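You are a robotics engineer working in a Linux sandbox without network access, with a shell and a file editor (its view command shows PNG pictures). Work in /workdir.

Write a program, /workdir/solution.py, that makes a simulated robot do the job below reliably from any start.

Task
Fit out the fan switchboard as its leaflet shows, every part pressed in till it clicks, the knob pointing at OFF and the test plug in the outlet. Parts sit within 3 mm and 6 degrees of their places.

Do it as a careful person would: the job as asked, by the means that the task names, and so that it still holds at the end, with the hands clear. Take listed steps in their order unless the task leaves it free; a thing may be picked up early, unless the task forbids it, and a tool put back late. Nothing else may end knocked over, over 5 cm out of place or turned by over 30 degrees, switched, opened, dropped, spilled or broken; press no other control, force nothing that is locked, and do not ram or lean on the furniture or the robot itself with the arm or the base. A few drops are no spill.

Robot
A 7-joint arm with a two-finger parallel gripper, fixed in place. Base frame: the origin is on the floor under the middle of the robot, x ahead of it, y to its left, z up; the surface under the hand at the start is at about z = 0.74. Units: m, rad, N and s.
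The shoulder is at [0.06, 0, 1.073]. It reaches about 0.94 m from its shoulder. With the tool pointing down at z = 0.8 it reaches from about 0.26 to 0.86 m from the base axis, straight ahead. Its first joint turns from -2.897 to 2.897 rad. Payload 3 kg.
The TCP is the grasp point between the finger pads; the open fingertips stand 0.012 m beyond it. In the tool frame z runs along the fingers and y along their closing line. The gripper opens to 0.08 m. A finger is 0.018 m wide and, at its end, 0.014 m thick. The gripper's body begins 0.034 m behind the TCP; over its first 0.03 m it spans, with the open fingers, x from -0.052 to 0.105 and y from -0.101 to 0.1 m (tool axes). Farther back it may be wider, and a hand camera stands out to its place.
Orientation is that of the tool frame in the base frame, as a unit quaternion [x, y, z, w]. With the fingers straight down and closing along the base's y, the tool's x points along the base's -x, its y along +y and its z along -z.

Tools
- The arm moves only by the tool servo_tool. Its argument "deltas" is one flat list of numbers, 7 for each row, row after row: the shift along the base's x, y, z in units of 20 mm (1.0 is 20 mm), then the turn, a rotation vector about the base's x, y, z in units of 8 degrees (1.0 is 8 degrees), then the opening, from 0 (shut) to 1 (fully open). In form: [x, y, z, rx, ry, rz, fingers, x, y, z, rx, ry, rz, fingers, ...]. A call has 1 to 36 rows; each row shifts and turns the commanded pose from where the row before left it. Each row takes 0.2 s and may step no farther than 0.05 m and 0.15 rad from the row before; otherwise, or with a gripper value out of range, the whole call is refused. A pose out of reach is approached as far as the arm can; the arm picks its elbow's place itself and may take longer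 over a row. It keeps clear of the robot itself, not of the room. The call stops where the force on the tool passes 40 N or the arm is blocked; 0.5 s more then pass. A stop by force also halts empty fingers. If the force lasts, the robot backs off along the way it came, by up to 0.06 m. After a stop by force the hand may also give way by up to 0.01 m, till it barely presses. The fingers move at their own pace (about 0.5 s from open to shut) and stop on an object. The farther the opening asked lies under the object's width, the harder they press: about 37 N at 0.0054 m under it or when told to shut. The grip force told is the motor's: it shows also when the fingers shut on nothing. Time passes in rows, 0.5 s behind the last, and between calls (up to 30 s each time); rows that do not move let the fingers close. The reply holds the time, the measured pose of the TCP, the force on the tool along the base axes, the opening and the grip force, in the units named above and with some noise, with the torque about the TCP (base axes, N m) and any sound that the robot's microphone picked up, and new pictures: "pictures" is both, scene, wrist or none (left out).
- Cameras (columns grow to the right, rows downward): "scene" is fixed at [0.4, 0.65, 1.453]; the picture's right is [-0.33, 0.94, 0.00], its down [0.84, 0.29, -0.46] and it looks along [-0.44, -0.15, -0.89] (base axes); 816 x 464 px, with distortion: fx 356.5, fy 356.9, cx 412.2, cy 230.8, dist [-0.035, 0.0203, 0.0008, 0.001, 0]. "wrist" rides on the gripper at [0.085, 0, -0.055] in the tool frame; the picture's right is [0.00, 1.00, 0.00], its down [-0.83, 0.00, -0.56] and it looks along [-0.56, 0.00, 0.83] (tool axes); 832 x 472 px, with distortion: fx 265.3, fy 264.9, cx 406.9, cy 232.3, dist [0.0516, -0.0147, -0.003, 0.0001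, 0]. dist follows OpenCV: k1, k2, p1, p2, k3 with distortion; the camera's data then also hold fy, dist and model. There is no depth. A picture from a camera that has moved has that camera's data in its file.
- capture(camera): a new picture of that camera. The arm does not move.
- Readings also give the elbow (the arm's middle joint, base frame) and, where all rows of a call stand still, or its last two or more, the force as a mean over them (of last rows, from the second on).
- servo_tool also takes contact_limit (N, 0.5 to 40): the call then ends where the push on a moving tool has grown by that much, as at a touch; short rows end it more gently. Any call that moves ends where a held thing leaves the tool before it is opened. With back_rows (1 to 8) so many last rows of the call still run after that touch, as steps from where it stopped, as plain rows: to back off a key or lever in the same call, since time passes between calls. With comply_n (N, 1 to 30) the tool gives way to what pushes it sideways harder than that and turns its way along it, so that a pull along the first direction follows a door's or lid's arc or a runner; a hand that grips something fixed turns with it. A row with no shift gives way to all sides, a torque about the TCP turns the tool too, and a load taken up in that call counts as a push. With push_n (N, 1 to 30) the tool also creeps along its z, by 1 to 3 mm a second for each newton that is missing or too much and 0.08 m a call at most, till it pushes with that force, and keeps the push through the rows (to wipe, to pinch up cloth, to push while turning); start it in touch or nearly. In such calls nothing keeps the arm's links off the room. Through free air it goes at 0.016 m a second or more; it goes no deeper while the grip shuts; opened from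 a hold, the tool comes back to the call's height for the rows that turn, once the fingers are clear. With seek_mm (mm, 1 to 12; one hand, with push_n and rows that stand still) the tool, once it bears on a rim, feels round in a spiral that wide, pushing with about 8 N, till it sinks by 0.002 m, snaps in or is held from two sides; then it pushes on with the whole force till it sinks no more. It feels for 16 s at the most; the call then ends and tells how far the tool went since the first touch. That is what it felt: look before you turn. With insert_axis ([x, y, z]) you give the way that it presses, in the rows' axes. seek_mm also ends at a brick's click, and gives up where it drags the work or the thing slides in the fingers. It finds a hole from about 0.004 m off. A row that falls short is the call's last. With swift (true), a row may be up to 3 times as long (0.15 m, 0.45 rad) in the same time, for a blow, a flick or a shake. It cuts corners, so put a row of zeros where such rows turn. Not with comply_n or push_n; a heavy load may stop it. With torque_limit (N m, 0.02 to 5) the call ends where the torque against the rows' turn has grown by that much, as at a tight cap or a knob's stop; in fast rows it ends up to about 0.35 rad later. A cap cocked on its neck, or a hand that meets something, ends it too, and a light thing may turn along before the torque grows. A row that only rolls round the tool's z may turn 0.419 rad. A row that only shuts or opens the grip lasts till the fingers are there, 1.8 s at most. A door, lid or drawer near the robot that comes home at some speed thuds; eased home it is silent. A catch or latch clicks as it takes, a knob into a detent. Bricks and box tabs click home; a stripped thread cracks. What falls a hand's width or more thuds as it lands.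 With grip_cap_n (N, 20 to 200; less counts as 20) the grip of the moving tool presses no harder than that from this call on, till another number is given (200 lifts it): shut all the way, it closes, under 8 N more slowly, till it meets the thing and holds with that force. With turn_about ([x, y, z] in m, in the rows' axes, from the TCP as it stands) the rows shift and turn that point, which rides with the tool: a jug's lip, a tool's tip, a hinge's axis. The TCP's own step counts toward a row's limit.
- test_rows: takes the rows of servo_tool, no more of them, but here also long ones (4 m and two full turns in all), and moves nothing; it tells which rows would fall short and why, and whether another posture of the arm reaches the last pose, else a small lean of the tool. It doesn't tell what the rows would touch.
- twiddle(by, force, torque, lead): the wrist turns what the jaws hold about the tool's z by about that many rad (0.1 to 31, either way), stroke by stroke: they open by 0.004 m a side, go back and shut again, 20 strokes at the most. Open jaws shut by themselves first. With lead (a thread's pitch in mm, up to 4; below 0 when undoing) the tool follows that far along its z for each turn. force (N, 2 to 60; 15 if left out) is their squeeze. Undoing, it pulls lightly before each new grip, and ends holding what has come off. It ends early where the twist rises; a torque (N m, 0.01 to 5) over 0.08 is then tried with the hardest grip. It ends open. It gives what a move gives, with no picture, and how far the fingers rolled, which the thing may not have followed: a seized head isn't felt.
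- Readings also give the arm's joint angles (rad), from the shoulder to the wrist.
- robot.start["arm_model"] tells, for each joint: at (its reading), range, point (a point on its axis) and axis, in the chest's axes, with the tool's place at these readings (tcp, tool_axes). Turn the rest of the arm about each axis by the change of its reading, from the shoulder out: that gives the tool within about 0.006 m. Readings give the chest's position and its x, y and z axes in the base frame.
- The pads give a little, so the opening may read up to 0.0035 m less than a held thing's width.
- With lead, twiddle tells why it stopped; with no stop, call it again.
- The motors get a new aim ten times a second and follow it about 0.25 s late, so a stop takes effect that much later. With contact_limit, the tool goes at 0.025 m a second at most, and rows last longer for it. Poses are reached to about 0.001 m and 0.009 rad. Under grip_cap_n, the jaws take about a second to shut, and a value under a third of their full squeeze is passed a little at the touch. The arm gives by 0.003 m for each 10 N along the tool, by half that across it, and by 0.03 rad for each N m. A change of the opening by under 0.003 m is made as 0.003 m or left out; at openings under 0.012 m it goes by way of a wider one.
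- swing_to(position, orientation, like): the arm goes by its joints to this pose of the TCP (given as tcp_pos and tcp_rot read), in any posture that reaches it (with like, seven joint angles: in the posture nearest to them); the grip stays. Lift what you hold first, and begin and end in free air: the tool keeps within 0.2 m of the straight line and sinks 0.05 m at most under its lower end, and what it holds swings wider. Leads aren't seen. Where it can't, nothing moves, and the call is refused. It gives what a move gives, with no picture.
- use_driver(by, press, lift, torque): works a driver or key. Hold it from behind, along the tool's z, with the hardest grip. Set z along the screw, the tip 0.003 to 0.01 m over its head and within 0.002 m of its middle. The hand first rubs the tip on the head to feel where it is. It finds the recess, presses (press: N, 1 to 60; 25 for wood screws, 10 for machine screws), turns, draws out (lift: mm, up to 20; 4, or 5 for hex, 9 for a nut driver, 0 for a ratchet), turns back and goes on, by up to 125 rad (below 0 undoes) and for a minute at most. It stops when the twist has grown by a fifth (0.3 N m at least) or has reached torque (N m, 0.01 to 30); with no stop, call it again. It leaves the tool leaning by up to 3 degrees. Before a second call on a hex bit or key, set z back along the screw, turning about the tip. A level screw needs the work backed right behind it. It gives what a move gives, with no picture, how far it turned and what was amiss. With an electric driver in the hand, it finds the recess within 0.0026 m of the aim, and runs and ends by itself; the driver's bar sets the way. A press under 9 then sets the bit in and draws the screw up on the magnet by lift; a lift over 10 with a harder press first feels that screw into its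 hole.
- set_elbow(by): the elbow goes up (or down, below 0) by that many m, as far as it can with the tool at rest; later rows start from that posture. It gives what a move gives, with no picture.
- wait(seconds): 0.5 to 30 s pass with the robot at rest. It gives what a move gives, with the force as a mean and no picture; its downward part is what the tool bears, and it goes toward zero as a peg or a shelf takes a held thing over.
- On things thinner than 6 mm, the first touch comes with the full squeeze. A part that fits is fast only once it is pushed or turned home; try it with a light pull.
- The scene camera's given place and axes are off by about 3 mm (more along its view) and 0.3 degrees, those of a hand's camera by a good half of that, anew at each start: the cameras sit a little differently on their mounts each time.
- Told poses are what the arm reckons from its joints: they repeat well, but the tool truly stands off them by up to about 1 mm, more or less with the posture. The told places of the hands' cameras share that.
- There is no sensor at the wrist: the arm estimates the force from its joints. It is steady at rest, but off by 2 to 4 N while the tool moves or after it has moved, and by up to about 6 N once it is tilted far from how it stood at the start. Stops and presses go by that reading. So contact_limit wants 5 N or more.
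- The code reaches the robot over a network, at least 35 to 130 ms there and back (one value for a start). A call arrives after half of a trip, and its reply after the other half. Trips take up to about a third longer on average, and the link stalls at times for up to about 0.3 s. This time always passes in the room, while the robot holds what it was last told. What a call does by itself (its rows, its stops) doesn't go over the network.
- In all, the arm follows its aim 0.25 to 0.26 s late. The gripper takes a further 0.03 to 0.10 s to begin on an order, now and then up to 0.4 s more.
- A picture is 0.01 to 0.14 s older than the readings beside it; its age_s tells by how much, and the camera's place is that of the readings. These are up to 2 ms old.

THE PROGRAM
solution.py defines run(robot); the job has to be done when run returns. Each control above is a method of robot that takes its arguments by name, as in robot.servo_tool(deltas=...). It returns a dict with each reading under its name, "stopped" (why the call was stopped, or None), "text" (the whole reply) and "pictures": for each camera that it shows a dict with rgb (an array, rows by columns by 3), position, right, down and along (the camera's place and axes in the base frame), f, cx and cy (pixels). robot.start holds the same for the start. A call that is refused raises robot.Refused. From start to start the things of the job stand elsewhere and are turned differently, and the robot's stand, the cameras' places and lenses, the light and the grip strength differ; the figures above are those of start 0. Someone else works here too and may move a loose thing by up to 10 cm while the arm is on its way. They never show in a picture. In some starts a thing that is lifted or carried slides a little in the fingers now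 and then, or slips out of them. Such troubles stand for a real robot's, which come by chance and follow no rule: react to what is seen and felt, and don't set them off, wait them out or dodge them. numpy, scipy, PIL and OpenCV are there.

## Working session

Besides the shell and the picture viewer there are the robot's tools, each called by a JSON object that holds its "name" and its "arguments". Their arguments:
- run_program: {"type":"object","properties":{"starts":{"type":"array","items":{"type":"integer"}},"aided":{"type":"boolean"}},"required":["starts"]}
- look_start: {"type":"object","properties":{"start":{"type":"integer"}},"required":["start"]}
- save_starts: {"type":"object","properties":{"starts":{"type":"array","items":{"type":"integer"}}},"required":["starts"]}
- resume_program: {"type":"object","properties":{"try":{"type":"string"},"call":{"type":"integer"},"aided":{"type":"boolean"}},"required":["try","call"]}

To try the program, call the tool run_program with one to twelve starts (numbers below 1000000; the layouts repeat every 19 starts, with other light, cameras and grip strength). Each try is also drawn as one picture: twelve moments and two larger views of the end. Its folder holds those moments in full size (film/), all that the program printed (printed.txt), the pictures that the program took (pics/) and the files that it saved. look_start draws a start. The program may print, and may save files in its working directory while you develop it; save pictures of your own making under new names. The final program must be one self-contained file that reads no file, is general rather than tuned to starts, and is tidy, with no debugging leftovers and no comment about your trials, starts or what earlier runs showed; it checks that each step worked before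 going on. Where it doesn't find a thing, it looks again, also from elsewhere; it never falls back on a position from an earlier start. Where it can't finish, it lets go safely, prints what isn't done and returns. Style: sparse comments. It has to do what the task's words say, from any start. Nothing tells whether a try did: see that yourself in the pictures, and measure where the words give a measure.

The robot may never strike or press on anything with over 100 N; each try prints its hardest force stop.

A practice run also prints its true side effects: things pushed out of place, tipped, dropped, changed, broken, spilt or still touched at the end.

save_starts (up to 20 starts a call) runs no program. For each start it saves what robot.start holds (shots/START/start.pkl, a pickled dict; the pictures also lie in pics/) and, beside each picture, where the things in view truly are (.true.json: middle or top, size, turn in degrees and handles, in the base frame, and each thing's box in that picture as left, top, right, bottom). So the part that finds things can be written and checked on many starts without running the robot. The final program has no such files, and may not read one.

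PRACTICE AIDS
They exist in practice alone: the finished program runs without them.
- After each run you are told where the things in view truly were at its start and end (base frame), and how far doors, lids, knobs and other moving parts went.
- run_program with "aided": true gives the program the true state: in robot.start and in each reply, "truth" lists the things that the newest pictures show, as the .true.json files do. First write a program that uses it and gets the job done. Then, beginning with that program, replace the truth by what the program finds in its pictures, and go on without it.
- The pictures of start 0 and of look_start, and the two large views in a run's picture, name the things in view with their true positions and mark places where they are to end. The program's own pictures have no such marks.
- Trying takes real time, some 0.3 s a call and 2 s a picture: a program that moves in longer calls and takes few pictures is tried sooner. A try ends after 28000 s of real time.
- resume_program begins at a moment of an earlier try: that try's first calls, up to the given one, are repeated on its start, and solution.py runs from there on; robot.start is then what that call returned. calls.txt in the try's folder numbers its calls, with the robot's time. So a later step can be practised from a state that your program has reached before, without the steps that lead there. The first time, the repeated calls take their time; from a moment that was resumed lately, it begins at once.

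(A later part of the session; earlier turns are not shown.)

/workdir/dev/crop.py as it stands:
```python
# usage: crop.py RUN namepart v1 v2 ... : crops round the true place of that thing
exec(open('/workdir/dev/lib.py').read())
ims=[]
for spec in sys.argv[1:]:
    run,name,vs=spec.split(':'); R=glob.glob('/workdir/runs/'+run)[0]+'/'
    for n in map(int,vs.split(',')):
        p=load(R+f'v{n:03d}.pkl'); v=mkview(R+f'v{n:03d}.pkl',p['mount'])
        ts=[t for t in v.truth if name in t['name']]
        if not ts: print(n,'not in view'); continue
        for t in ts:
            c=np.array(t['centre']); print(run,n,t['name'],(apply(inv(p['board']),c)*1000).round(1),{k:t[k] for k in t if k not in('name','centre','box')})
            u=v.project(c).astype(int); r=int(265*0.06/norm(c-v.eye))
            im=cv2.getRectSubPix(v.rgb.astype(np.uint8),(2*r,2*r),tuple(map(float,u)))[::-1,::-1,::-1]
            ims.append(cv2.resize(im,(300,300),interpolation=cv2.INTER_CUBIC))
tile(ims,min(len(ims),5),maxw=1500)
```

```bash
cd /workdir; OMP_NUM_THREADS=1 python3 dev/tum.py 038_start133 knob 60 1250 | cut -c1-150 | sed 's/  */ /g'
```

```text
 68 v9 track [-174. -147. -32.] tilt 2 up [-0.02 0.02 1. ] e0.83 c0.88 m0.76 TRUE [-174. -147. -28.] tilt 0
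 72 op 23.2
 81 op 23.2
 82 op 38.2
 84 TUMBLED knob [ 54.8 98.4 17. -59.2 147.4 11.7]
 111 v16 SURVEY [ 85. 109. -30.] tilt 177 up [-0.04 -0.02 -1. ] TRUE [ 85. 108. -27.] tilt 180
 111 plan tips [ 0. 0. 10.] along [0. 0. 1.] across [-0.9 0.3 0. ] gap 31 [180. -60. -31.] tilt 180 up [-0. -0. -1.]
 147 v17 track [ 86. 109. -29.] tilt 180 up [-0.01 -0. -1. ] e0.97 c0.79 m0.00 TRUE [ 85. 108. -28.] tilt 180
 151 op 23.0
 156 v18 track [181. -59. -6.] tilt 179 up [ 0. 0.02 -1. ] e0.85 c0.90 m0.00 TRUE [180. -60. -5.] tilt 179
 160 op 31.2
 161 plan tips [-0. -0. 10.] along [-0. -0. 1.] across [-1. 0. -0.] gap 37 [180. -60. -31.] tilt 180 up [-0. -0. -1.]
 194 v19 track [180. -60. -30.] tilt 179 up [ 0. -0.01 -1. ] e0.90 c0.88 m0.00 TRUE [178. -60. -29.] tilt 180
 198 op 23.0
 202 v20 track [182. -60. -7.] tilt 180 up [-0. -0. -1.] e0.81 c0.89 m0.00 TRUE [180. -61. -6.] tilt 179
 207 op 31.0
 208 plan tips [ 0. 0. 10.] along [0. 0. 1.] across [-0.9 0.3 0. ] gap 37 [180. 0. -31.] tilt 180 up [-0. -0. -1.]
 241 v21 track [180. -59. -30.] tilt 180 up [-0. 0. -1.] e0.97 c0.87 m0.00 TRUE [179. -60. -29.] tilt 180
 245 op 23.2
 249 v22 track [181. -0. -7.] tilt 180 up [ 0.01 0. -1. ] e0.85 c0.89 m0.00 TRUE [180. -1. -4.] tilt 180
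 254 op 31.2
 255 plan tips [-0. -0. 10.] along [-0. -0. 1.] across [-1. 0. -0.] gap 37 [180. 0. -31.] tilt 180 up [-0. -0. -1.]
 288 v23 track [181. -1. -29.] tilt 179 up [-0. -0.01 -1. ] e0.89 c0.83 m0.00 TRUE [181. -2. -28.] tilt 180
 292 op 22.8
 296 v24 track [180. 1. -8.] tilt 179 up [-0. 0.02 -1. ] e0.90 c0.89 m0.00 TRUE [180. -1. -6.] tilt 180
 300 op 30.8
 301 plan tips [ 0. 0. 10.] along [0. 0. 1.] across [-0.9 0.3 0. ] gap 37 [-184. -4. -31.] tilt 180 up [-0. -0. -1.]
 334 v25 track [181. -0. -30.] tilt 180 up [-0. -0. -1.] e0.94 c0.89 m0.00 TRUE [180. -2. -28.] tilt 180
 338 op 23.2
 344 v26 track [-183. -4. -7.] tilt 180 up [-0. 0. -1.] e0.79 c0.86 m0.00 TRUE [-183. -6. -6.] tilt 179
 349 op 31.2
 350 plan tips [-0. -0. 10.] along [-0. -0. 1.] across [-1. 0. -0.] gap 37 [-184. -4. -31.] tilt 180 up [-0. -0. -1.]
 383 v27 track [-183. -5. -31.] tilt 180 up [ 0. 0. -1.] e0.97 c0.83 m0.00 TRUE [-184. -5. -29.] tilt 180
 387 op 23.0
 391 v28 track [-183. -4. -5.] tilt 180 up [-0. -0. -1.] e0.89 c0.86 m0.00 TRUE [-184. -5. -4.] tilt 179
 395 op 31.0
 396 plan tips [-0. 0. 10.] along [-0. 0. 1.] across [1. 0. 0.] gap 37 [-184. -4. -31.] tilt 180 up [-0. -0. -1.]
 433 v29 track [-184. -4. -31.] tilt 180 up [ 0. -0. -1.] e0.99 c0.81 m0.00 TRUE [-184. -4. -29.] tilt 180
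 437 op 23.0
 442 v30 track [-184. -3. -6.] tilt 179 up [-0.01 -0.02 -1. ] e0.87 c0.75 m0.00 TRUE [-183. -4. -5.] tilt 180
 446 op 31.0
 447 plan tips [-0. 0. 10.] along [-0. 0. 1.] across [1. 0. 0.] gap 37 [-184. -4. -31.] tilt 180 up [-0. -0. -1.]
 480 v31 track [-182. -4. -30.] tilt 179 up [-0.01 -0.01 -1. ] e0.90 c0.72 m0.00 TRUE [-183. -4. -29.] tilt 180
 484 op 23.2
 488 v32 track [-186. -2. -6.] tilt 179 up [-0.01 -0.02 -1. ] e0.76 c0.58 m0.00 TRUE [-185. -3. -5.] tilt 180
 492 op 31.2
 493 plan tips [ 0. -0. 10.] along [ 0. -0. 1.] across [ 0.9 0.3 -0. ] gap 37 [180. 0. -31.] tilt 180 up [-0. -0. -1.]
 526 v33 track [-184. -4. -30.] tilt 179 up [ 0.01 0. -1. ] e0.86 c0.76 m0.00 TRUE [-184. -4. -29.] tilt 180
 526 plan tips [-0. -0. 10.] along [-0.5 -0.1 0.9] across [-0.2 1. -0. ] gap 37 [180. 0. -27.] tilt 90 up [1. 0. 0.]
 562 v34 track [-184. -4. -30.] tilt 180 up [ 0. 0. -1.] e0.94 c0.76 m0.00 TRUE [-184. -4. -29.] tilt 180
 563 TROUBLE the fingers met something on the way to the knob
 613 v45 SURVEY [-184. -4. -30.] tilt 0 up [-0. -0.01 1. ] TRUE [-184. -4. -29.] tilt 180
 613 plan tips [0. 0. 6.] along [ 0. 0. -1.] across [-1. 0. 0.] gap 37 seat
 649 v46 track [-184. -4. -30.] tilt 0 up [0. 0.01 1. ] e0.84 c0.77 m0.31 TRUE [-184. -5. -29.] tilt 180
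 649 plan tips [0. 0. 6.] along [ 0. 0. -1.] across [-0.5 -0.9 0. ] gap 37 seat
 655 v47 track [-184. -4. -30.] tilt 0 up [-0.01 0. 1. ] e0.80 c0.75 m0.29 TRUE [-184. -5. -29.] tilt 180
 655 plan tips [0. 0. 6.] along [ 0. 0. -1.] across [-0.5 0.9 0. ] gap 37 seat
 661 v48 track [-184. -4. -30.] tilt 0 up [0.01 0.01 1. ] e0.74 c0.75 m0.29 TRUE [-184. -5. -29.] tilt 180
 661 plan tips [0. 0. 6.] along [ 0. 0. -1.] across [-0.5 -0.9 0. ] gap 37 seat
 668 v49 track [-185. -4. -30.] tilt 0 up [-0. 0. 1.] e0.79 c0.74 m0.28 TRUE [-184. -5. -29.] tilt 180
 668 TROUBLE the knob is not seen the same way twice
 718 v60 SURVEY [-184. -4. -30.] tilt 1 up [-0.01 0.01 1. ] TRUE [-184. -5. -29.] tilt 180
 718 plan tips [0. 0. 6.] along [ 0. 0. -1.] across [-0.2 1. 0. ] gap 37 seat
 753 v61 track [-184. -4. -30.] tilt 1 up [0.01 0.01 1. ] e0.83 c0.77 m0.31 TRUE [-184. -5. -29.] tilt 180
 753 plan tips [0. 0. 6.] along [ 0. 0. -1.] across [ 0.9 -0.3 0. ] gap 37 seat
 756 v62 track [-184. -4. -29.] tilt 1 up [0.01 0.01 1. ] e0.80 c0.80 m0.29 TRUE [-184. -5. -29.] tilt 180
 761 op 23.0
 766 op 23.0
 767 op 37.8
 769 TUMBLED knob [-162. 189.6 26.8 -106.2 123.8 19.5]
 795 v69 SURVEY [-216. 233. -32.] tilt 29 up [-0.4 -0.27 0.88] TRUE [-141. 207. -25.] tilt 90
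 795 TROUBLE the hand finds no way to take the knob
 875 v80 SURVEY [-140. 207. -27.] tilt 93 up [-0.05 1. -0.06] TRUE [-141. 207. -26.] tilt 90
 875 plan tips [-0. 0. 10.] along [ 0.3 -0.8 0.5] across [0.9 0.3 0. ] gap 37 [180. -0. -28.] tilt 90 up [-0. 1. -0.]
 911 v81 track [-140. 208. -27.] tilt 93 up [-0.05 1. -0.06] e0.74 c0.81 m0.00 TRUE [-141. 207. -26.] tilt 90
 915 op 23.0
 921 v82 track [179. 5. -3.] tilt 87 up [-0.12 0.99 0.05] e0.88 c0.83 m0.00 TRUE [183. -3. 1.] tilt 85
 926 op 31.0
 927 plan tips [-0. -4. 10.] along [-0. -1. 0.] across [ 1. -0. 0.] gap 37 [180. -60. -28.] tilt 90 up [ 0. 1. -0.]
 960 v83 track [188. -6. -26.] tilt 92 up [-0.33 0.94 -0.03] e0.83 c0.87 m0.00 TRUE [188. -7. -25.] tilt 90
 960 plan tips [-0. -4. 10.] along [-0. -1. 0.] across [ 1. -0. 0.] gap 37 [180. -60. -28.] tilt 90 up [ 0. 1. -0.]
 992 v84 track [188. -6. -26.] tilt 92 up [-0.33 0.94 -0.03] e0.84 c0.87 m0.00 TRUE [188. -7. -25.] tilt 90
 996 op 22.8
 1003 v85 track [182. -63. -1.] tilt 90 up [-0.31 0.95 -0. ] e1.00 c0.86 m0.00 TRUE [180. -63. 2.] tilt 91
 1007 op 31.0
 1009 plan tips [-0. 0. 10.] along [-0.2 -0.7 -0.7] across [ 0.9 -0.3 -0. ] gap 37 [-184. -4. -31.] tilt 0 up [-0. 0. 1.]
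 1042 v86 track [178. -58. -25.] tilt 94 up [-0.12 0.99 -0.07] e0.72 c0.90 m0.00 TRUE [178. -59. -25.] tilt 90
 1042 plan tips [ 0. 0. 10.] along [ 0.2 -0.7 -0.7] across [0.9 0.3 0. ] gap 37 [-184. -4. -31.] tilt 0 up [-0. 0. 1.]
 1074 v87 track [178. -58. -24.] tilt 96 up [-0.16 0.98 -0.11] e0.74 c0.89 m0.00 TRUE [178. -59. -25.] tilt 90
 1078 op 23.0
 1091 v88 track [-184. -1. -4.] tilt 8 up [-0.05 0.12 0.99] e0.75 c0.77 m0.00 TRUE [-184. 0. -3.] tilt 169
 1096 op 31.0
 1097 plan tips [0. 0. 6.] along [ 0. 0. -1.] across [-1. 0. 0.] gap 37 seat
 1105 v89 track [-183. 1. -31.] tilt 1 up [-0.01 -0.01 1. ] e0.87 c0.79 m0.29 TRUE [-184. -1. -29.] tilt 180
 1105 plan tips [0. 0. 6.] along [ 0. 0. -1.] across [-0.8 0.6 0. ] gap 37 seat
 1111 v90 track [-184. 0. -30.] tilt 1 up [0. 0.01 1. ] e0.88 c0.81 m0.28 TRUE [-184. -1. -29.] tilt 180
 1111 plan tips [0. 0. 6.] along [ 0. 0. -1.] across [-1. 0. 0.] gap 37 seat
 1119 v91 track [-183. 0. -30.] tilt 0 up [-0. -0.01 1. ] e0.83 c0.83 m0.29 TRUE [-184. -1. -29.] tilt 180
 1119 plan tips [0. 0. 6.] along [ 0. 0. -1.] across [-0.9 0.3 0. ] gap 37 seat
 1126 v92 track [-184. 0. -30.] tilt 0 up [0. 0.01 1. ] e0.85 c0.80 m0.30 TRUE [-184. -1. -29.] tilt 180
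 1126 TROUBLE the knob is not seen the same way twice
 1177 v103 SURVEY [-184. 0. -30.] tilt 1 up [0. 0.02 1. ] TRUE [-184. -1. -29.] tilt 180
 1177 plan tips [0. 0. 6.] along [ 0. 0. -1.] across [-0.5 0.9 0. ] gap 37 seat
 1212 v104 track [-184. 0. -30.] tilt 1 up [-0.01 0.01 1. ] e0.72 c0.69 m0.34 TRUE [-185. -1. -29.] tilt 180
 1212 plan tips [0. 0. 6.] along [ 0. 0. -1.] across [-0.8 -0.6 0. ] gap 37 seat
 1219 v105 track [-183. 0. -30.] tilt 1 up [-0. -0.01 1. ] e0.85 c0.76 m0.25 TRUE [-185. -1. -29.] tilt 180
 1219 plan tips [0. 0. 6.] along [ 0. 0. -1.] across [-0.8 0.6 0. ] gap 37 seat
 1225 v106 track [-184. 0. -30.] tilt 1 up [0. 0.01 1. ] e0.80 c0.70 m0.28 TRUE [-185. -1. -29.] tilt 180
 1225 plan tips [0. 0. 6.] along [ 0. 0. -1.] across [-0.8 -0.6 0. ] gap 37 seat
 1231 v107 track [-183. 0. -30.] tilt 0 up [-0.01 -0. 1. ] e0.83 c0.77 m0.26 TRUE [-185. -1. -29.] tilt 180
 1231 TROUBLE the knob is not seen the same way twice
```

```bash
cd /workdir && OMP_NUM_THREADS=1 python3 dev/tum.py 038_start132 knob 60 1600 | grep -v "  op " | cut -c1-150 | sed 's/  */ /g' | awk '!/ plan /' | head -70; sed -i 's/r=int(265\*0.06/r=int(265*float(__import__("os").environ.get("W",0.06))/' dev/crop.py; W=0.025 OMP_NUM_THREADS=1 python3 dev/crop.py 038_start133:knob:9,17,19,34,46,81,83,86,87,88,35,36,37,38,39 > /dev/null
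```

```text
 70 v9 track [-114. 93. -30.] tilt 0 up [-0. -0.01 1. ] e0.84 c0.70 m0.84 TRUE [-115. 93. -30.] tilt 0
 83 TUMBLED knob [ 2. -110.8 9.8 -112.5 127.4 12.8]
 112 v16 SURVEY [-26. 40. -20.] tilt 86 up [-0.01 1. 0.08] TRUE [ 26. -70. -29.] tilt 180
 112 TROUBLE the hand finds no way to take the knob
 188 v26 SURVEY [ 24. 36. -22.] tilt 3 up [-0.04 -0. 1. ] TRUE [ 26. -70. -29.] tilt 180
 188 TROUBLE the hand finds no way to take the knob
 267 v37 SURVEY [ 26. -70. -30.] tilt 179 up [-0. 0.01 -1. ] TRUE [ 26. -70. -29.] tilt 180
 302 v38 track [ 26. -70. -30.] tilt 179 up [-0. 0.01 -1. ] e0.92 c0.73 m0.00 TRUE [ 26. -70. -29.] tilt 180
 315 v39 track [ 8. -161. -7.] tilt 178 up [-0.04 -0.01 -1. ] e0.83 c0.58 m0.00 TRUE [ 8. -163. -5.] tilt 179
 354 v40 track [ 8. -164. -31.] tilt 180 up [-0. 0. -1.] e0.86 c0.53 m0.00 TRUE [ 8. -166. -29.] tilt 180
 365 v41 track [ 10. -163. -5.] tilt 179 up [ 0.01 0.01 -1. ] e0.98 c0.89 m0.00 TRUE [ 10. -164. -4.] tilt 180
 403 v42 track [ 8. -163. -30.] tilt 179 up [ 0.01 -0.01 -1. ] e0.83 c0.90 m0.00 TRUE [ 9. -164. -29.] tilt 180
 411 v43 track [ 8. -164. -5.] tilt 178 up [ 0. 0.03 -1. ] e1.00 c0.89 m0.00 TRUE [ 7. -164. -5.] tilt 180
 454 v44 track [ 9. -162. -31.] tilt 180 up [-0. -0. -1.] e0.85 c0.44 m0.00 TRUE [ 7. -164. -29.] tilt 180
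 466 v45 track [ 2. -104. -4.] tilt 178 up [ 0.01 -0.03 -1. ] e1.00 c0.91 m0.00 TRUE [ 2. -103. -4.] tilt 179
 504 v46 track [ 0. -104. -30.] tilt 180 up [-0. -0. -1.] e0.83 c0.92 m0.00 TRUE [ 0. -104. -29.] tilt 180
 512 v47 track [ 0. -103. -5.] tilt 179 up [-0. -0.03 -1. ] e0.98 c0.91 m0.00 TRUE [ 0. -103. -4.] tilt 179
 555 v48 track [ 1. -103. -31.] tilt 180 up [ 0. 0. -1.] e0.81 c0.55 m0.00 TRUE [ 0. -104. -29.] tilt 180
 563 TROUBLE the arm was stopped on its way
 608 v58 SURVEY [ -5. -108. -29.] tilt 1 up [0.01 0.01 1. ] TRUE [ -6. -108. -29.] tilt 180
 644 v59 track [ -5. -107. -30.] tilt 1 up [-0.01 -0. 1. ] e0.73 c0.62 m0.29 TRUE [ -6. -108. -29.] tilt 180
 652 v60 track [ -5. -108. -29.] tilt 1 up [0.01 0. 1. ] e0.76 c0.89 m0.31 TRUE [ -6. -108. -29.] tilt 180
 660 v61 track [ -5. -107. -30.] tilt 0 up [-0.01 0. 1. ] e0.76 c0.63 m0.29 TRUE [ -6. -108. -29.] tilt 180
 667 v62 track [ -5. -107. -29.] tilt 0 up [ 0.01 -0. 1. ] e0.78 c0.90 m0.30 TRUE [ -6. -108. -29.] tilt 180
 667 TROUBLE the knob is not seen the same way twice
 719 v72 SURVEY [ -5. -108. -30.] tilt 0 up [-0.01 -0. 1. ] TRUE [ -6. -108. -29.] tilt 180
 753 v73 track [ -5. -107. -29.] tilt 1 up [0.02 0. 1. ] e0.89 c0.78 m0.33 TRUE [ -6. -108. -29.] tilt 180
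 757 v74 track [ -5. -107. -29.] tilt 1 up [0.02 0.01 1. ] e0.86 c0.69 m0.28 TRUE [ -6. -108. -29.] tilt 180
 771 TUMBLED knob [ 59.7 -82.5 29.1 171.3 35.5 -24. ]
 801 v81 SURVEY [ 17. -101. -31.] tilt 2 up [-0.03 0.01 1. ] TRUE [ 16. -101. -29.] tilt 0
 836 v82 track [ 16. -101. -30.] tilt 2 up [-0.01 0.03 1. ] e0.94 c0.91 m0.86 TRUE [ 16. -101. -29.] tilt 0
 852 TUMBLED knob [ 217.3 49.8 10. -125.5 114.8 15.2]
 880 v89 SURVEY [-89. 40. -19.] tilt 99 up [ 0.17 0.97 -0.16] TRUE [209. 73. -26.] tilt 90
 880 TROUBLE the hand finds no way to take the knob
 955 v99 SURVEY [209. 73. -28.] tilt 90 up [-0.01 1. -0.01] TRUE [209. 73. -26.] tilt 90
 991 v100 track [209. 73. -28.] tilt 91 up [-0.12 0.99 -0.01] e0.79 c0.60 m0.33 TRUE [209. 73. -27.] tilt 90
 991 TROUBLE the hand finds no way to take the knob
 1066 v110 SURVEY [-91. 41. -20.] tilt 96 up [-0.81 -0.57 -0.11] TRUE [209. 73. -27.] tilt 90
 1066 TROUBLE the hand finds no way to take the knob
 1143 v120 SURVEY [209. 74. -27.] tilt 89 up [0.57 0.82 0.02] TRUE [209. 73. -27.] tilt 90
 1178 v121 track [219. 84. -20.] tilt 118 up [ 0.04 -0.88 -0.47] e0.40 c0.93 m0.24 TRUE [209. 73. -26.] tilt 90
 1178 TROUBLE the knob is not where it was
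 1229 v131 SURVEY [209. 73. -28.] tilt 90 up [-0.57 0.82 -0. ] TRUE [209. 73. -26.] tilt 90
 1262 v132 track [209. 73. -28.] tilt 90 up [-0.57 0.82 -0. ] e0.42 c0.93 m0.00 TRUE [209. 74. -26.] tilt 90
 1266 TROUBLE the fingers met something on the way to the knob
 1315 v142 SURVEY [-93. 41. -20.] tilt 83 up [0.16 0.98 0.12] TRUE [209. 74. -26.] tilt 90
 1315 TROUBLE the hand finds no way to take the knob
 1395 v153 SURVEY [209. 73. -27.] tilt 90 up [-0.98 0.19 -0. ] TRUE [209. 73. -25.] tilt 90
 1429 v154 track [209. 73. -27.] tilt 90 up [-0.98 0.19 -0.01] e0.65 c0.91 m0.00 TRUE [209. 73. -27.] tilt 90
 1433 TROUBLE the fingers met something on the way to the knob
 1486 v165 SURVEY [-89. 39. -26.] tilt 85 up [-0.78 -0.61 0.09] TRUE [209. 73. -27.] tilt 90
 1486 TROUBLE the hand finds no way to take the knob
 1565 v176 SURVEY [-93. 38. -28.] tilt 85 up [-0.02 1. 0.08] TRUE [209. 73. -26.] tilt 90
```

View /workdir/v/a.png

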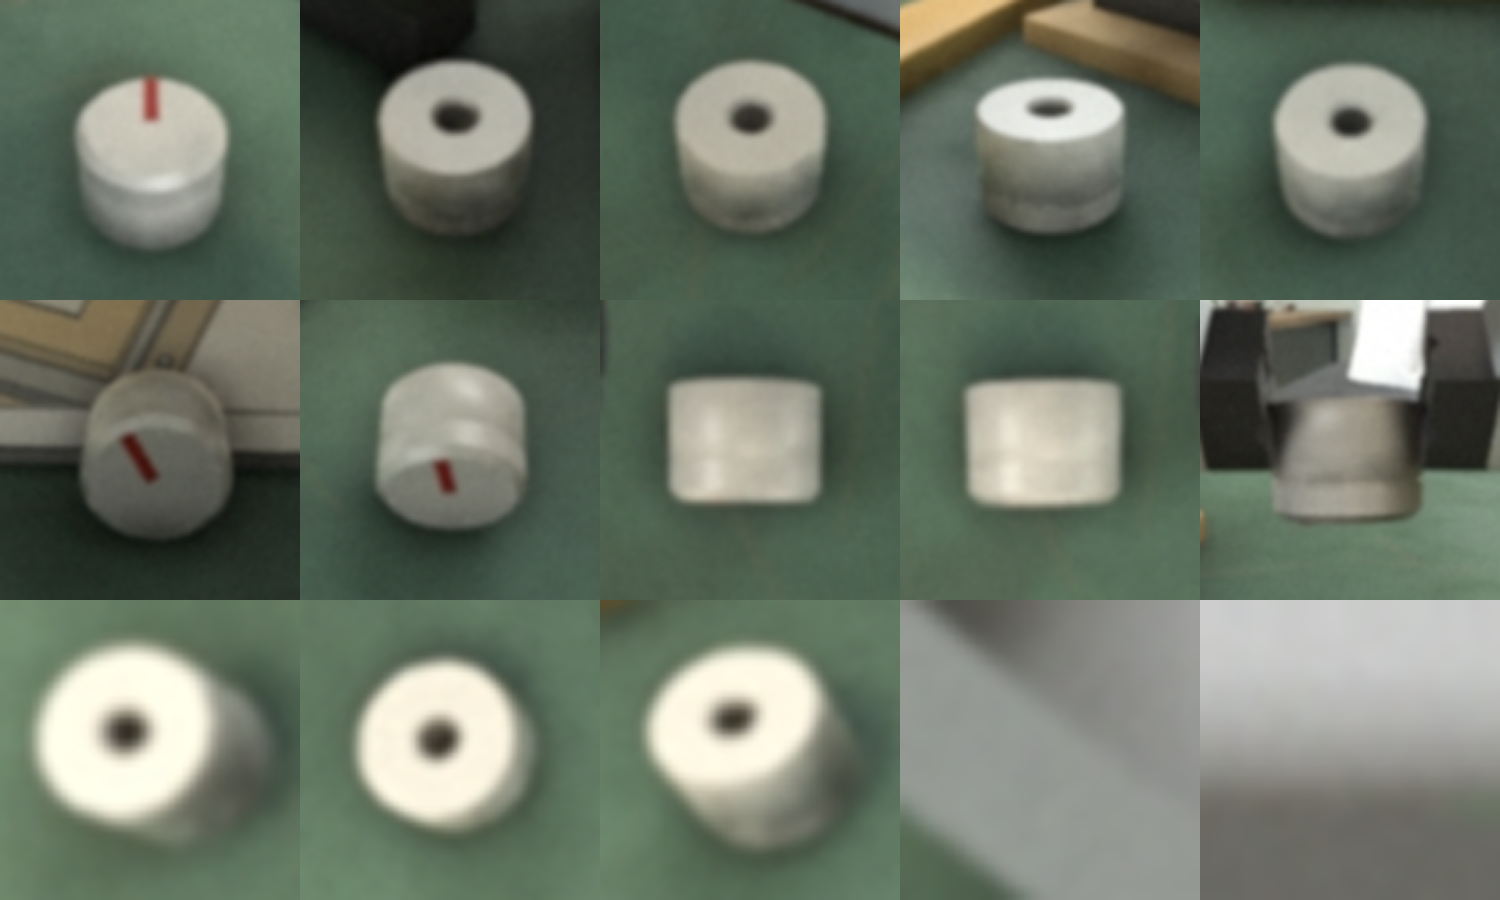

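```bash
cd /workdir && wc -l src/*.py && cat src/a_base.py src/b_shapes.py
```

```text
   65 src/a_base.py
  194 src/b_shapes.py
  462 src/c_vision.py
  155 src/d_arm.py
  119 src/e_parts.py
  153 src/f_bench.py
  116 src/g_plan.py
  451 src/h_job.py
 1715 total
"""Fits out the fan switchboard: modules, cover frame, speed knob and test plug."""
from dataclasses import dataclass, field
from functools import cached_property
from itertools import product, repeat
from operator import itemgetter

import cv2
import numpy as np
from numpy.linalg import inv, norm
from scipy.ndimage import gaussian_filter, median_filter
from scipy.spatial import ConvexHull
from scipy.spatial.transform import Rotation

MM = 1e-3
DEG = np.pi / 180
X, Y, Z = np.eye(3)
TABLE = 0.74
DOWN = np.diag([-1.0, 1.0, -1.0, 1.0])
HALF_TURN = np.diag([-1.0, -1.0, 1.0, 1.0])


class Trouble(Exception):
    """A step that cannot be finished."""


# ---------------------------------------------------------------- poses

def pose(shift=(0, 0, 0), turn=(0, 0, 0)):
    shift, turn = np.broadcast_arrays(np.asarray(shift, float), np.asarray(turn, float))
    out = np.zeros(shift.shape[:-1] + (4, 4))
    out[..., :3, :3] = Rotation.from_rotvec(turn.reshape(-1, 3).copy()).as_matrix().reshape(
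        out[..., :3, :3].shape)
    out[..., :3, 3] = shift
    out[..., 3, 3] = 1
    return out


def apply(frame, points):
    return points @ frame[:3, :3].T + frame[:3, 3]


def unit(vectors):
    return vectors / np.maximum(norm(vectors, axis=-1, keepdims=True), 1e-12)


def turn_between(start, end):
    return Rotation.from_matrix(end[:3, :3] @ start[:3, :3].T).as_rotvec()


def nudged(frame, shift=(0, 0, 0), turn=(0, 0, 0)):
    """The frame shifted, and turned about its own origin, along the base's axes."""
    return pose(frame[..., :3, 3] + shift, turn) @ pose(-frame[..., :3, 3]) @ frame


def apply_each(frames, points):
    return points @ frames[..., :3, :3].swapaxes(-1, -2) + frames[..., None, :3, 3]


def at_height(frame, height):
    return nudged(frame, Z * (height - frame[2, 3]))


def hand_pose(place, heading, pitch=0.0):
    """Fingers down and the camera facing the heading; a pitch below 0 looks more steeply."""
    return pose(place, Z * heading) @ pose(turn=-Y * pitch) @ DOWN


# ---------------------------------------------------------------- shapes (sizes in mm)

MAT, BLACK, GREY, WHITE, RED, ORANGE, YELLOW = range(7)


def box(width, depth, x=0, y=0):
    return np.array([[1, 1], [-1, 1], [-1, -1], [1, -1]]) * [width / 2, depth / 2] + [x, y]


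def disc(size, x=0, y=0):
    angles = np.linspace(0, 2 * np.pi, 12 if size < 10 else 24, endpoint=False)
    return np.c_[np.cos(angles), np.sin(angles)] * size / 2 + [x, y]


def wrapped(*outlines):
    points = np.vstack(outlines)
    return points[ConvexHull(points).vertices]


def raised(points, height):
    return np.c_[points, np.full(len(points), height)] * MM


def side_normals(outline):
    along = unit(np.roll(outline, -1, 0) - outline)
    return np.c_[along[:, 1], -along[:, 0], np.zeros(len(outline))]


def within(outline, points):
    normals = side_normals(outline)[:, :2]
    return (points @ normals.T < (normals * outline).sum(1)).all(1)


def spaced(low, high, step):
    count = max(1, round((high - low) / step))
    return low + (high - low) * (np.arange(count) + 0.5) / count


def grid(*axes):
    return np.stack(np.meshgrid(*axes, indexing="ij"), -1)


def filling(outline, step):
    low, high = outline.min(0), outline.max(0)
    points = grid(spaced(low[0], high[0], step), spaced(low[1], high[1], step)).reshape(-1, 2)
    return points[within(outline, points)]


@dataclass(eq=False)
class Shape:
    """Upright prisms (outline, bottom, top, colour) with flat marks (outline, height, tone)."""
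    solids: list
    marks: list = field(default_factory=list)
    face: tuple = None
    turns: int = 1
    taper: float = 0.0

    def joined(self, other, shift):
        x, y, z = shift / MM
        return Shape(self.solids + [(o + [x, y], low + z, top + z, colour)
                                    for o, low, top, colour in other.solids],
                     self.marks + [(o + [x, y], at + z, tone) for o, at, tone in other.marks])

    @cached_property
    def blocks(self):
        return [np.vstack([raised(o, low), raised(o, top)]) for o, low, top, _ in self.solids]

    @cached_property
    def corners(self):
        return np.vstack(self.blocks)

    @cached_property
    def middle(self):
        return (self.corners.min(0) + self.corners.max(0)) / 2

    @cached_property
    def radius(self):
        return norm(self.corners - self.middle, axis=1).max()

    @cached_property
    def planes(self):
        normals, offsets = [], []
        for outline, low, top, _ in self.solids:
            sides = side_normals(outline)
            normals.append(np.vstack([sides, Z, -Z]))
            offsets.append(np.r_[(sides[:, :2] * outline).sum(1), top, -low] * MM)
        firsts = np.cumsum([0] + [len(n) for n in normals[:-1]])
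        return np.vstack(normals), np.concatenate(offsets), firsts

    def apart(self, place, other):
        return norm(apply(place - other, self.corners), axis=1).max()

    def holds(self, points):
        normals, offsets, firsts = self.planes
        return (np.maximum.reduceat(points @ normals.T - offsets, firsts, 1) < 0).any(1)

    def hides(self, points, eye):
        normals, offsets, firsts = self.planes
        rate = (eye - points) @ normals.T
        reach = (offsets - 0.1 * MM - points @ normals.T) / np.where(rate == 0, 1e-12, rate)
        enter = np.maximum.reduceat(np.where(rate < 0, reach, 0), firsts, 1)
        leave = np.minimum.reduceat(np.where(rate >= 0, reach, 1), firsts, 1)
        return (np.maximum(enter, 0) < np.minimum(leave, 1)).any(1)

    @cached_property
    def edges(self):
        """Points on the edges, their directions and the normals of the two faces."""
        lines = []
        for outline, low, top, _ in self.solids:
            sides, under, over = side_normals(outline), raised(outline, low), raised(outline, top)
            lines += zip(over, np.roll(over, -1, 0), sides, repeat(Z))
            lines += zip(under, np.roll(under, -1, 0), sides, repeat(-Z))
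            lines += zip(under, over, sides, np.roll(sides, 1, 0))
        for outline, height, tone in self.marks:
            if tone < 0:
                ring = raised(outline, height)
                lines += zip(ring, np.roll(ring, -1, 0), repeat(Z), repeat(Z))
        step = 1.5 * MM + self.radius / 60
        rows = np.array([[a + unit(b - a) * at, unit(b - a), first, second]
                         for a, b, first, second in lines for at in spaced(0, norm(b - a), step)])
        beside = [self.holds(rows[:, 0] + (rows[:, i] - rows[:, 5 - i] / 2) * 0.2 * MM)
                  for i in (2, 3)]
        upright = rows[:, 1, 2] != 0
        return rows[~np.where(upright, beside[0] | beside[1], beside[0])].transpose(1, 0, 2)

    @cached_property
    def skin(self):
        """Points spread evenly over the faces, with their normals and colours."""
        rows = []
        step = 2.5 * MM + self.radius / 12
        for outline, low, top, colour in self.solids:
            for height, normal in ((top, Z), (low, -Z)):
                rows += [[*p, *normal, colour] for p in raised(filling(outline, step / MM), height)]
            along = np.roll(outline, -1, 0) - outline
            marks = np.r_[0, np.cumsum(norm(along, axis=1))]
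            for at in spaced(0, marks[-1], step / MM):
                i = np.searchsorted(marks, at) - 1
                x, y = (outline[i] + unit(along[i]) * (at - marks[i])) * MM
                rows += [[x, y, z, *side_normals(outline)[i], colour]
                         for z in spaced(low * MM, top * MM, step)]
        rows = np.array(rows)
        rows = rows[~self.holds(rows[:, :3] + rows[:, 3:6] * 0.3 * MM)]
        return rows[:, :3], rows[:, 3:6], rows[:, 6].astype(int)

    @cached_property
    def pattern(self):
        """A grid over the marked face, which points lie on it, and their tones at each turn."""
        outline, height = self.face
        steps = spaced(outline.min(), outline.max(), 0.8)
        points = grid(steps, steps, [height]).reshape(-1, 3)
        on_face = within(outline, points[:, :2])
        turns = pose(turn=Z * np.linspace(0, 2 * np.pi, self.turns, endpoint=False)[:, None])
        tones = [sum(tone * within(mark, turned[:, :2]) for mark, _, tone in self.marks)
                 for turned in apply_each(inv(turns), points[on_face])]
        return points.reshape(len(steps), -1, 3) * MM, on_face, turns, np.array(tones, float)


def module(width, colour, *extras, **details):
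    head, body = (box(width, 45), 17.8, 29, colour), (box(width - 2.2, 40), 0, 17.8, BLACK)
    return Shape([head, body, *extras], **details)


BAYS = ((-78.25, 19.5), (-56.25, 20), (-33.75, 20), (0, 42.5), (33.75, 20), (68.25, 41.5))
HOLES = ((7.5, 0, 13), (5.5, -9.5, -9), (5.5, 9.5, -9))
FIGURES = [box(13, 5, 0, 17.3)] + [box(4.5, 7, x, y) for x in (-15.8, 15.8) for y in (-11, 11)]

BOARD = Shape([(box(231, 91.5), -1, 0, GREY), (box(234.5, 94.5), -22, -1, WHITE),
               (box(234.5, 94.5), -32, -22, BLACK), (box(270.5, 113), -39.5, -32, YELLOW)],
              [(box(width, 41, x), 0, -1) for x, width in BAYS])
FUSE = module(21.4, BLACK, (disc(14.4), 29, 36.3, BLACK))
LAMP = module(21.4, RED, (box(15, 30), 29, 31, RED))
SWITCH = module(21.6, WHITE, (box(18, 36), 29, 32.5, WHITE))
REGULATOR = module(44.2, GREY, (disc(6), 29, 39, GREY), face=(box(41, 41), 29), turns=4,
                   marks=[(outline, 29, 1) for outline in FIGURES])
OUTLET = module(44.5, WHITE, face=(box(38, 38), 29), turns=4,
                marks=[(disc(*hole), 29, -1) for hole in HOLES])
FRAME = Shape([(outline, 0, 9, YELLOW) for side in (-1, 1) for outline in
               (box(235, 24.15, 0, side * 35.425), box(26.75, 46.7, side * 104.125))])
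KNOB = Shape([(disc(24), 0, 16.5, WHITE)], [(box(2.2, 9, 0, 5.7), 17.9, -1)],
             face=(disc(21), 17.9), turns=180)
PLUG = Shape([(wrapped(*(disc(16, *at) for at in ((11, -12), (-11, -12), (5, 12), (-5, 12)))),
               17, 43, ORANGE), *((disc(size - 1, x, y), 1, 17, YELLOW) for size, x, y in HOLES)],
             [(disc(6, x, -8), 43.5, -1) for x in (-9, 0, 9)], face=(disc(27), 43.5), turns=24,
             taper=14 * DEG)


def finger_blocks(gap):
    """The corners of each finger's pad and link, in the tool's frame."""
    pad = [(y, z) for y in (0, 14) for z in (-6, 12)]
    link = [(8, -6), (14, -6), (13, -22), (27, -22), (13, -40), (27, -40)]
    return [np.array([(x, side * (y + gap / 2 / MM), z) for y, z in profile for x in (-9.5, 9.5)])
            * MM for profile in (pad, link) for side in (-1, 1)]
```

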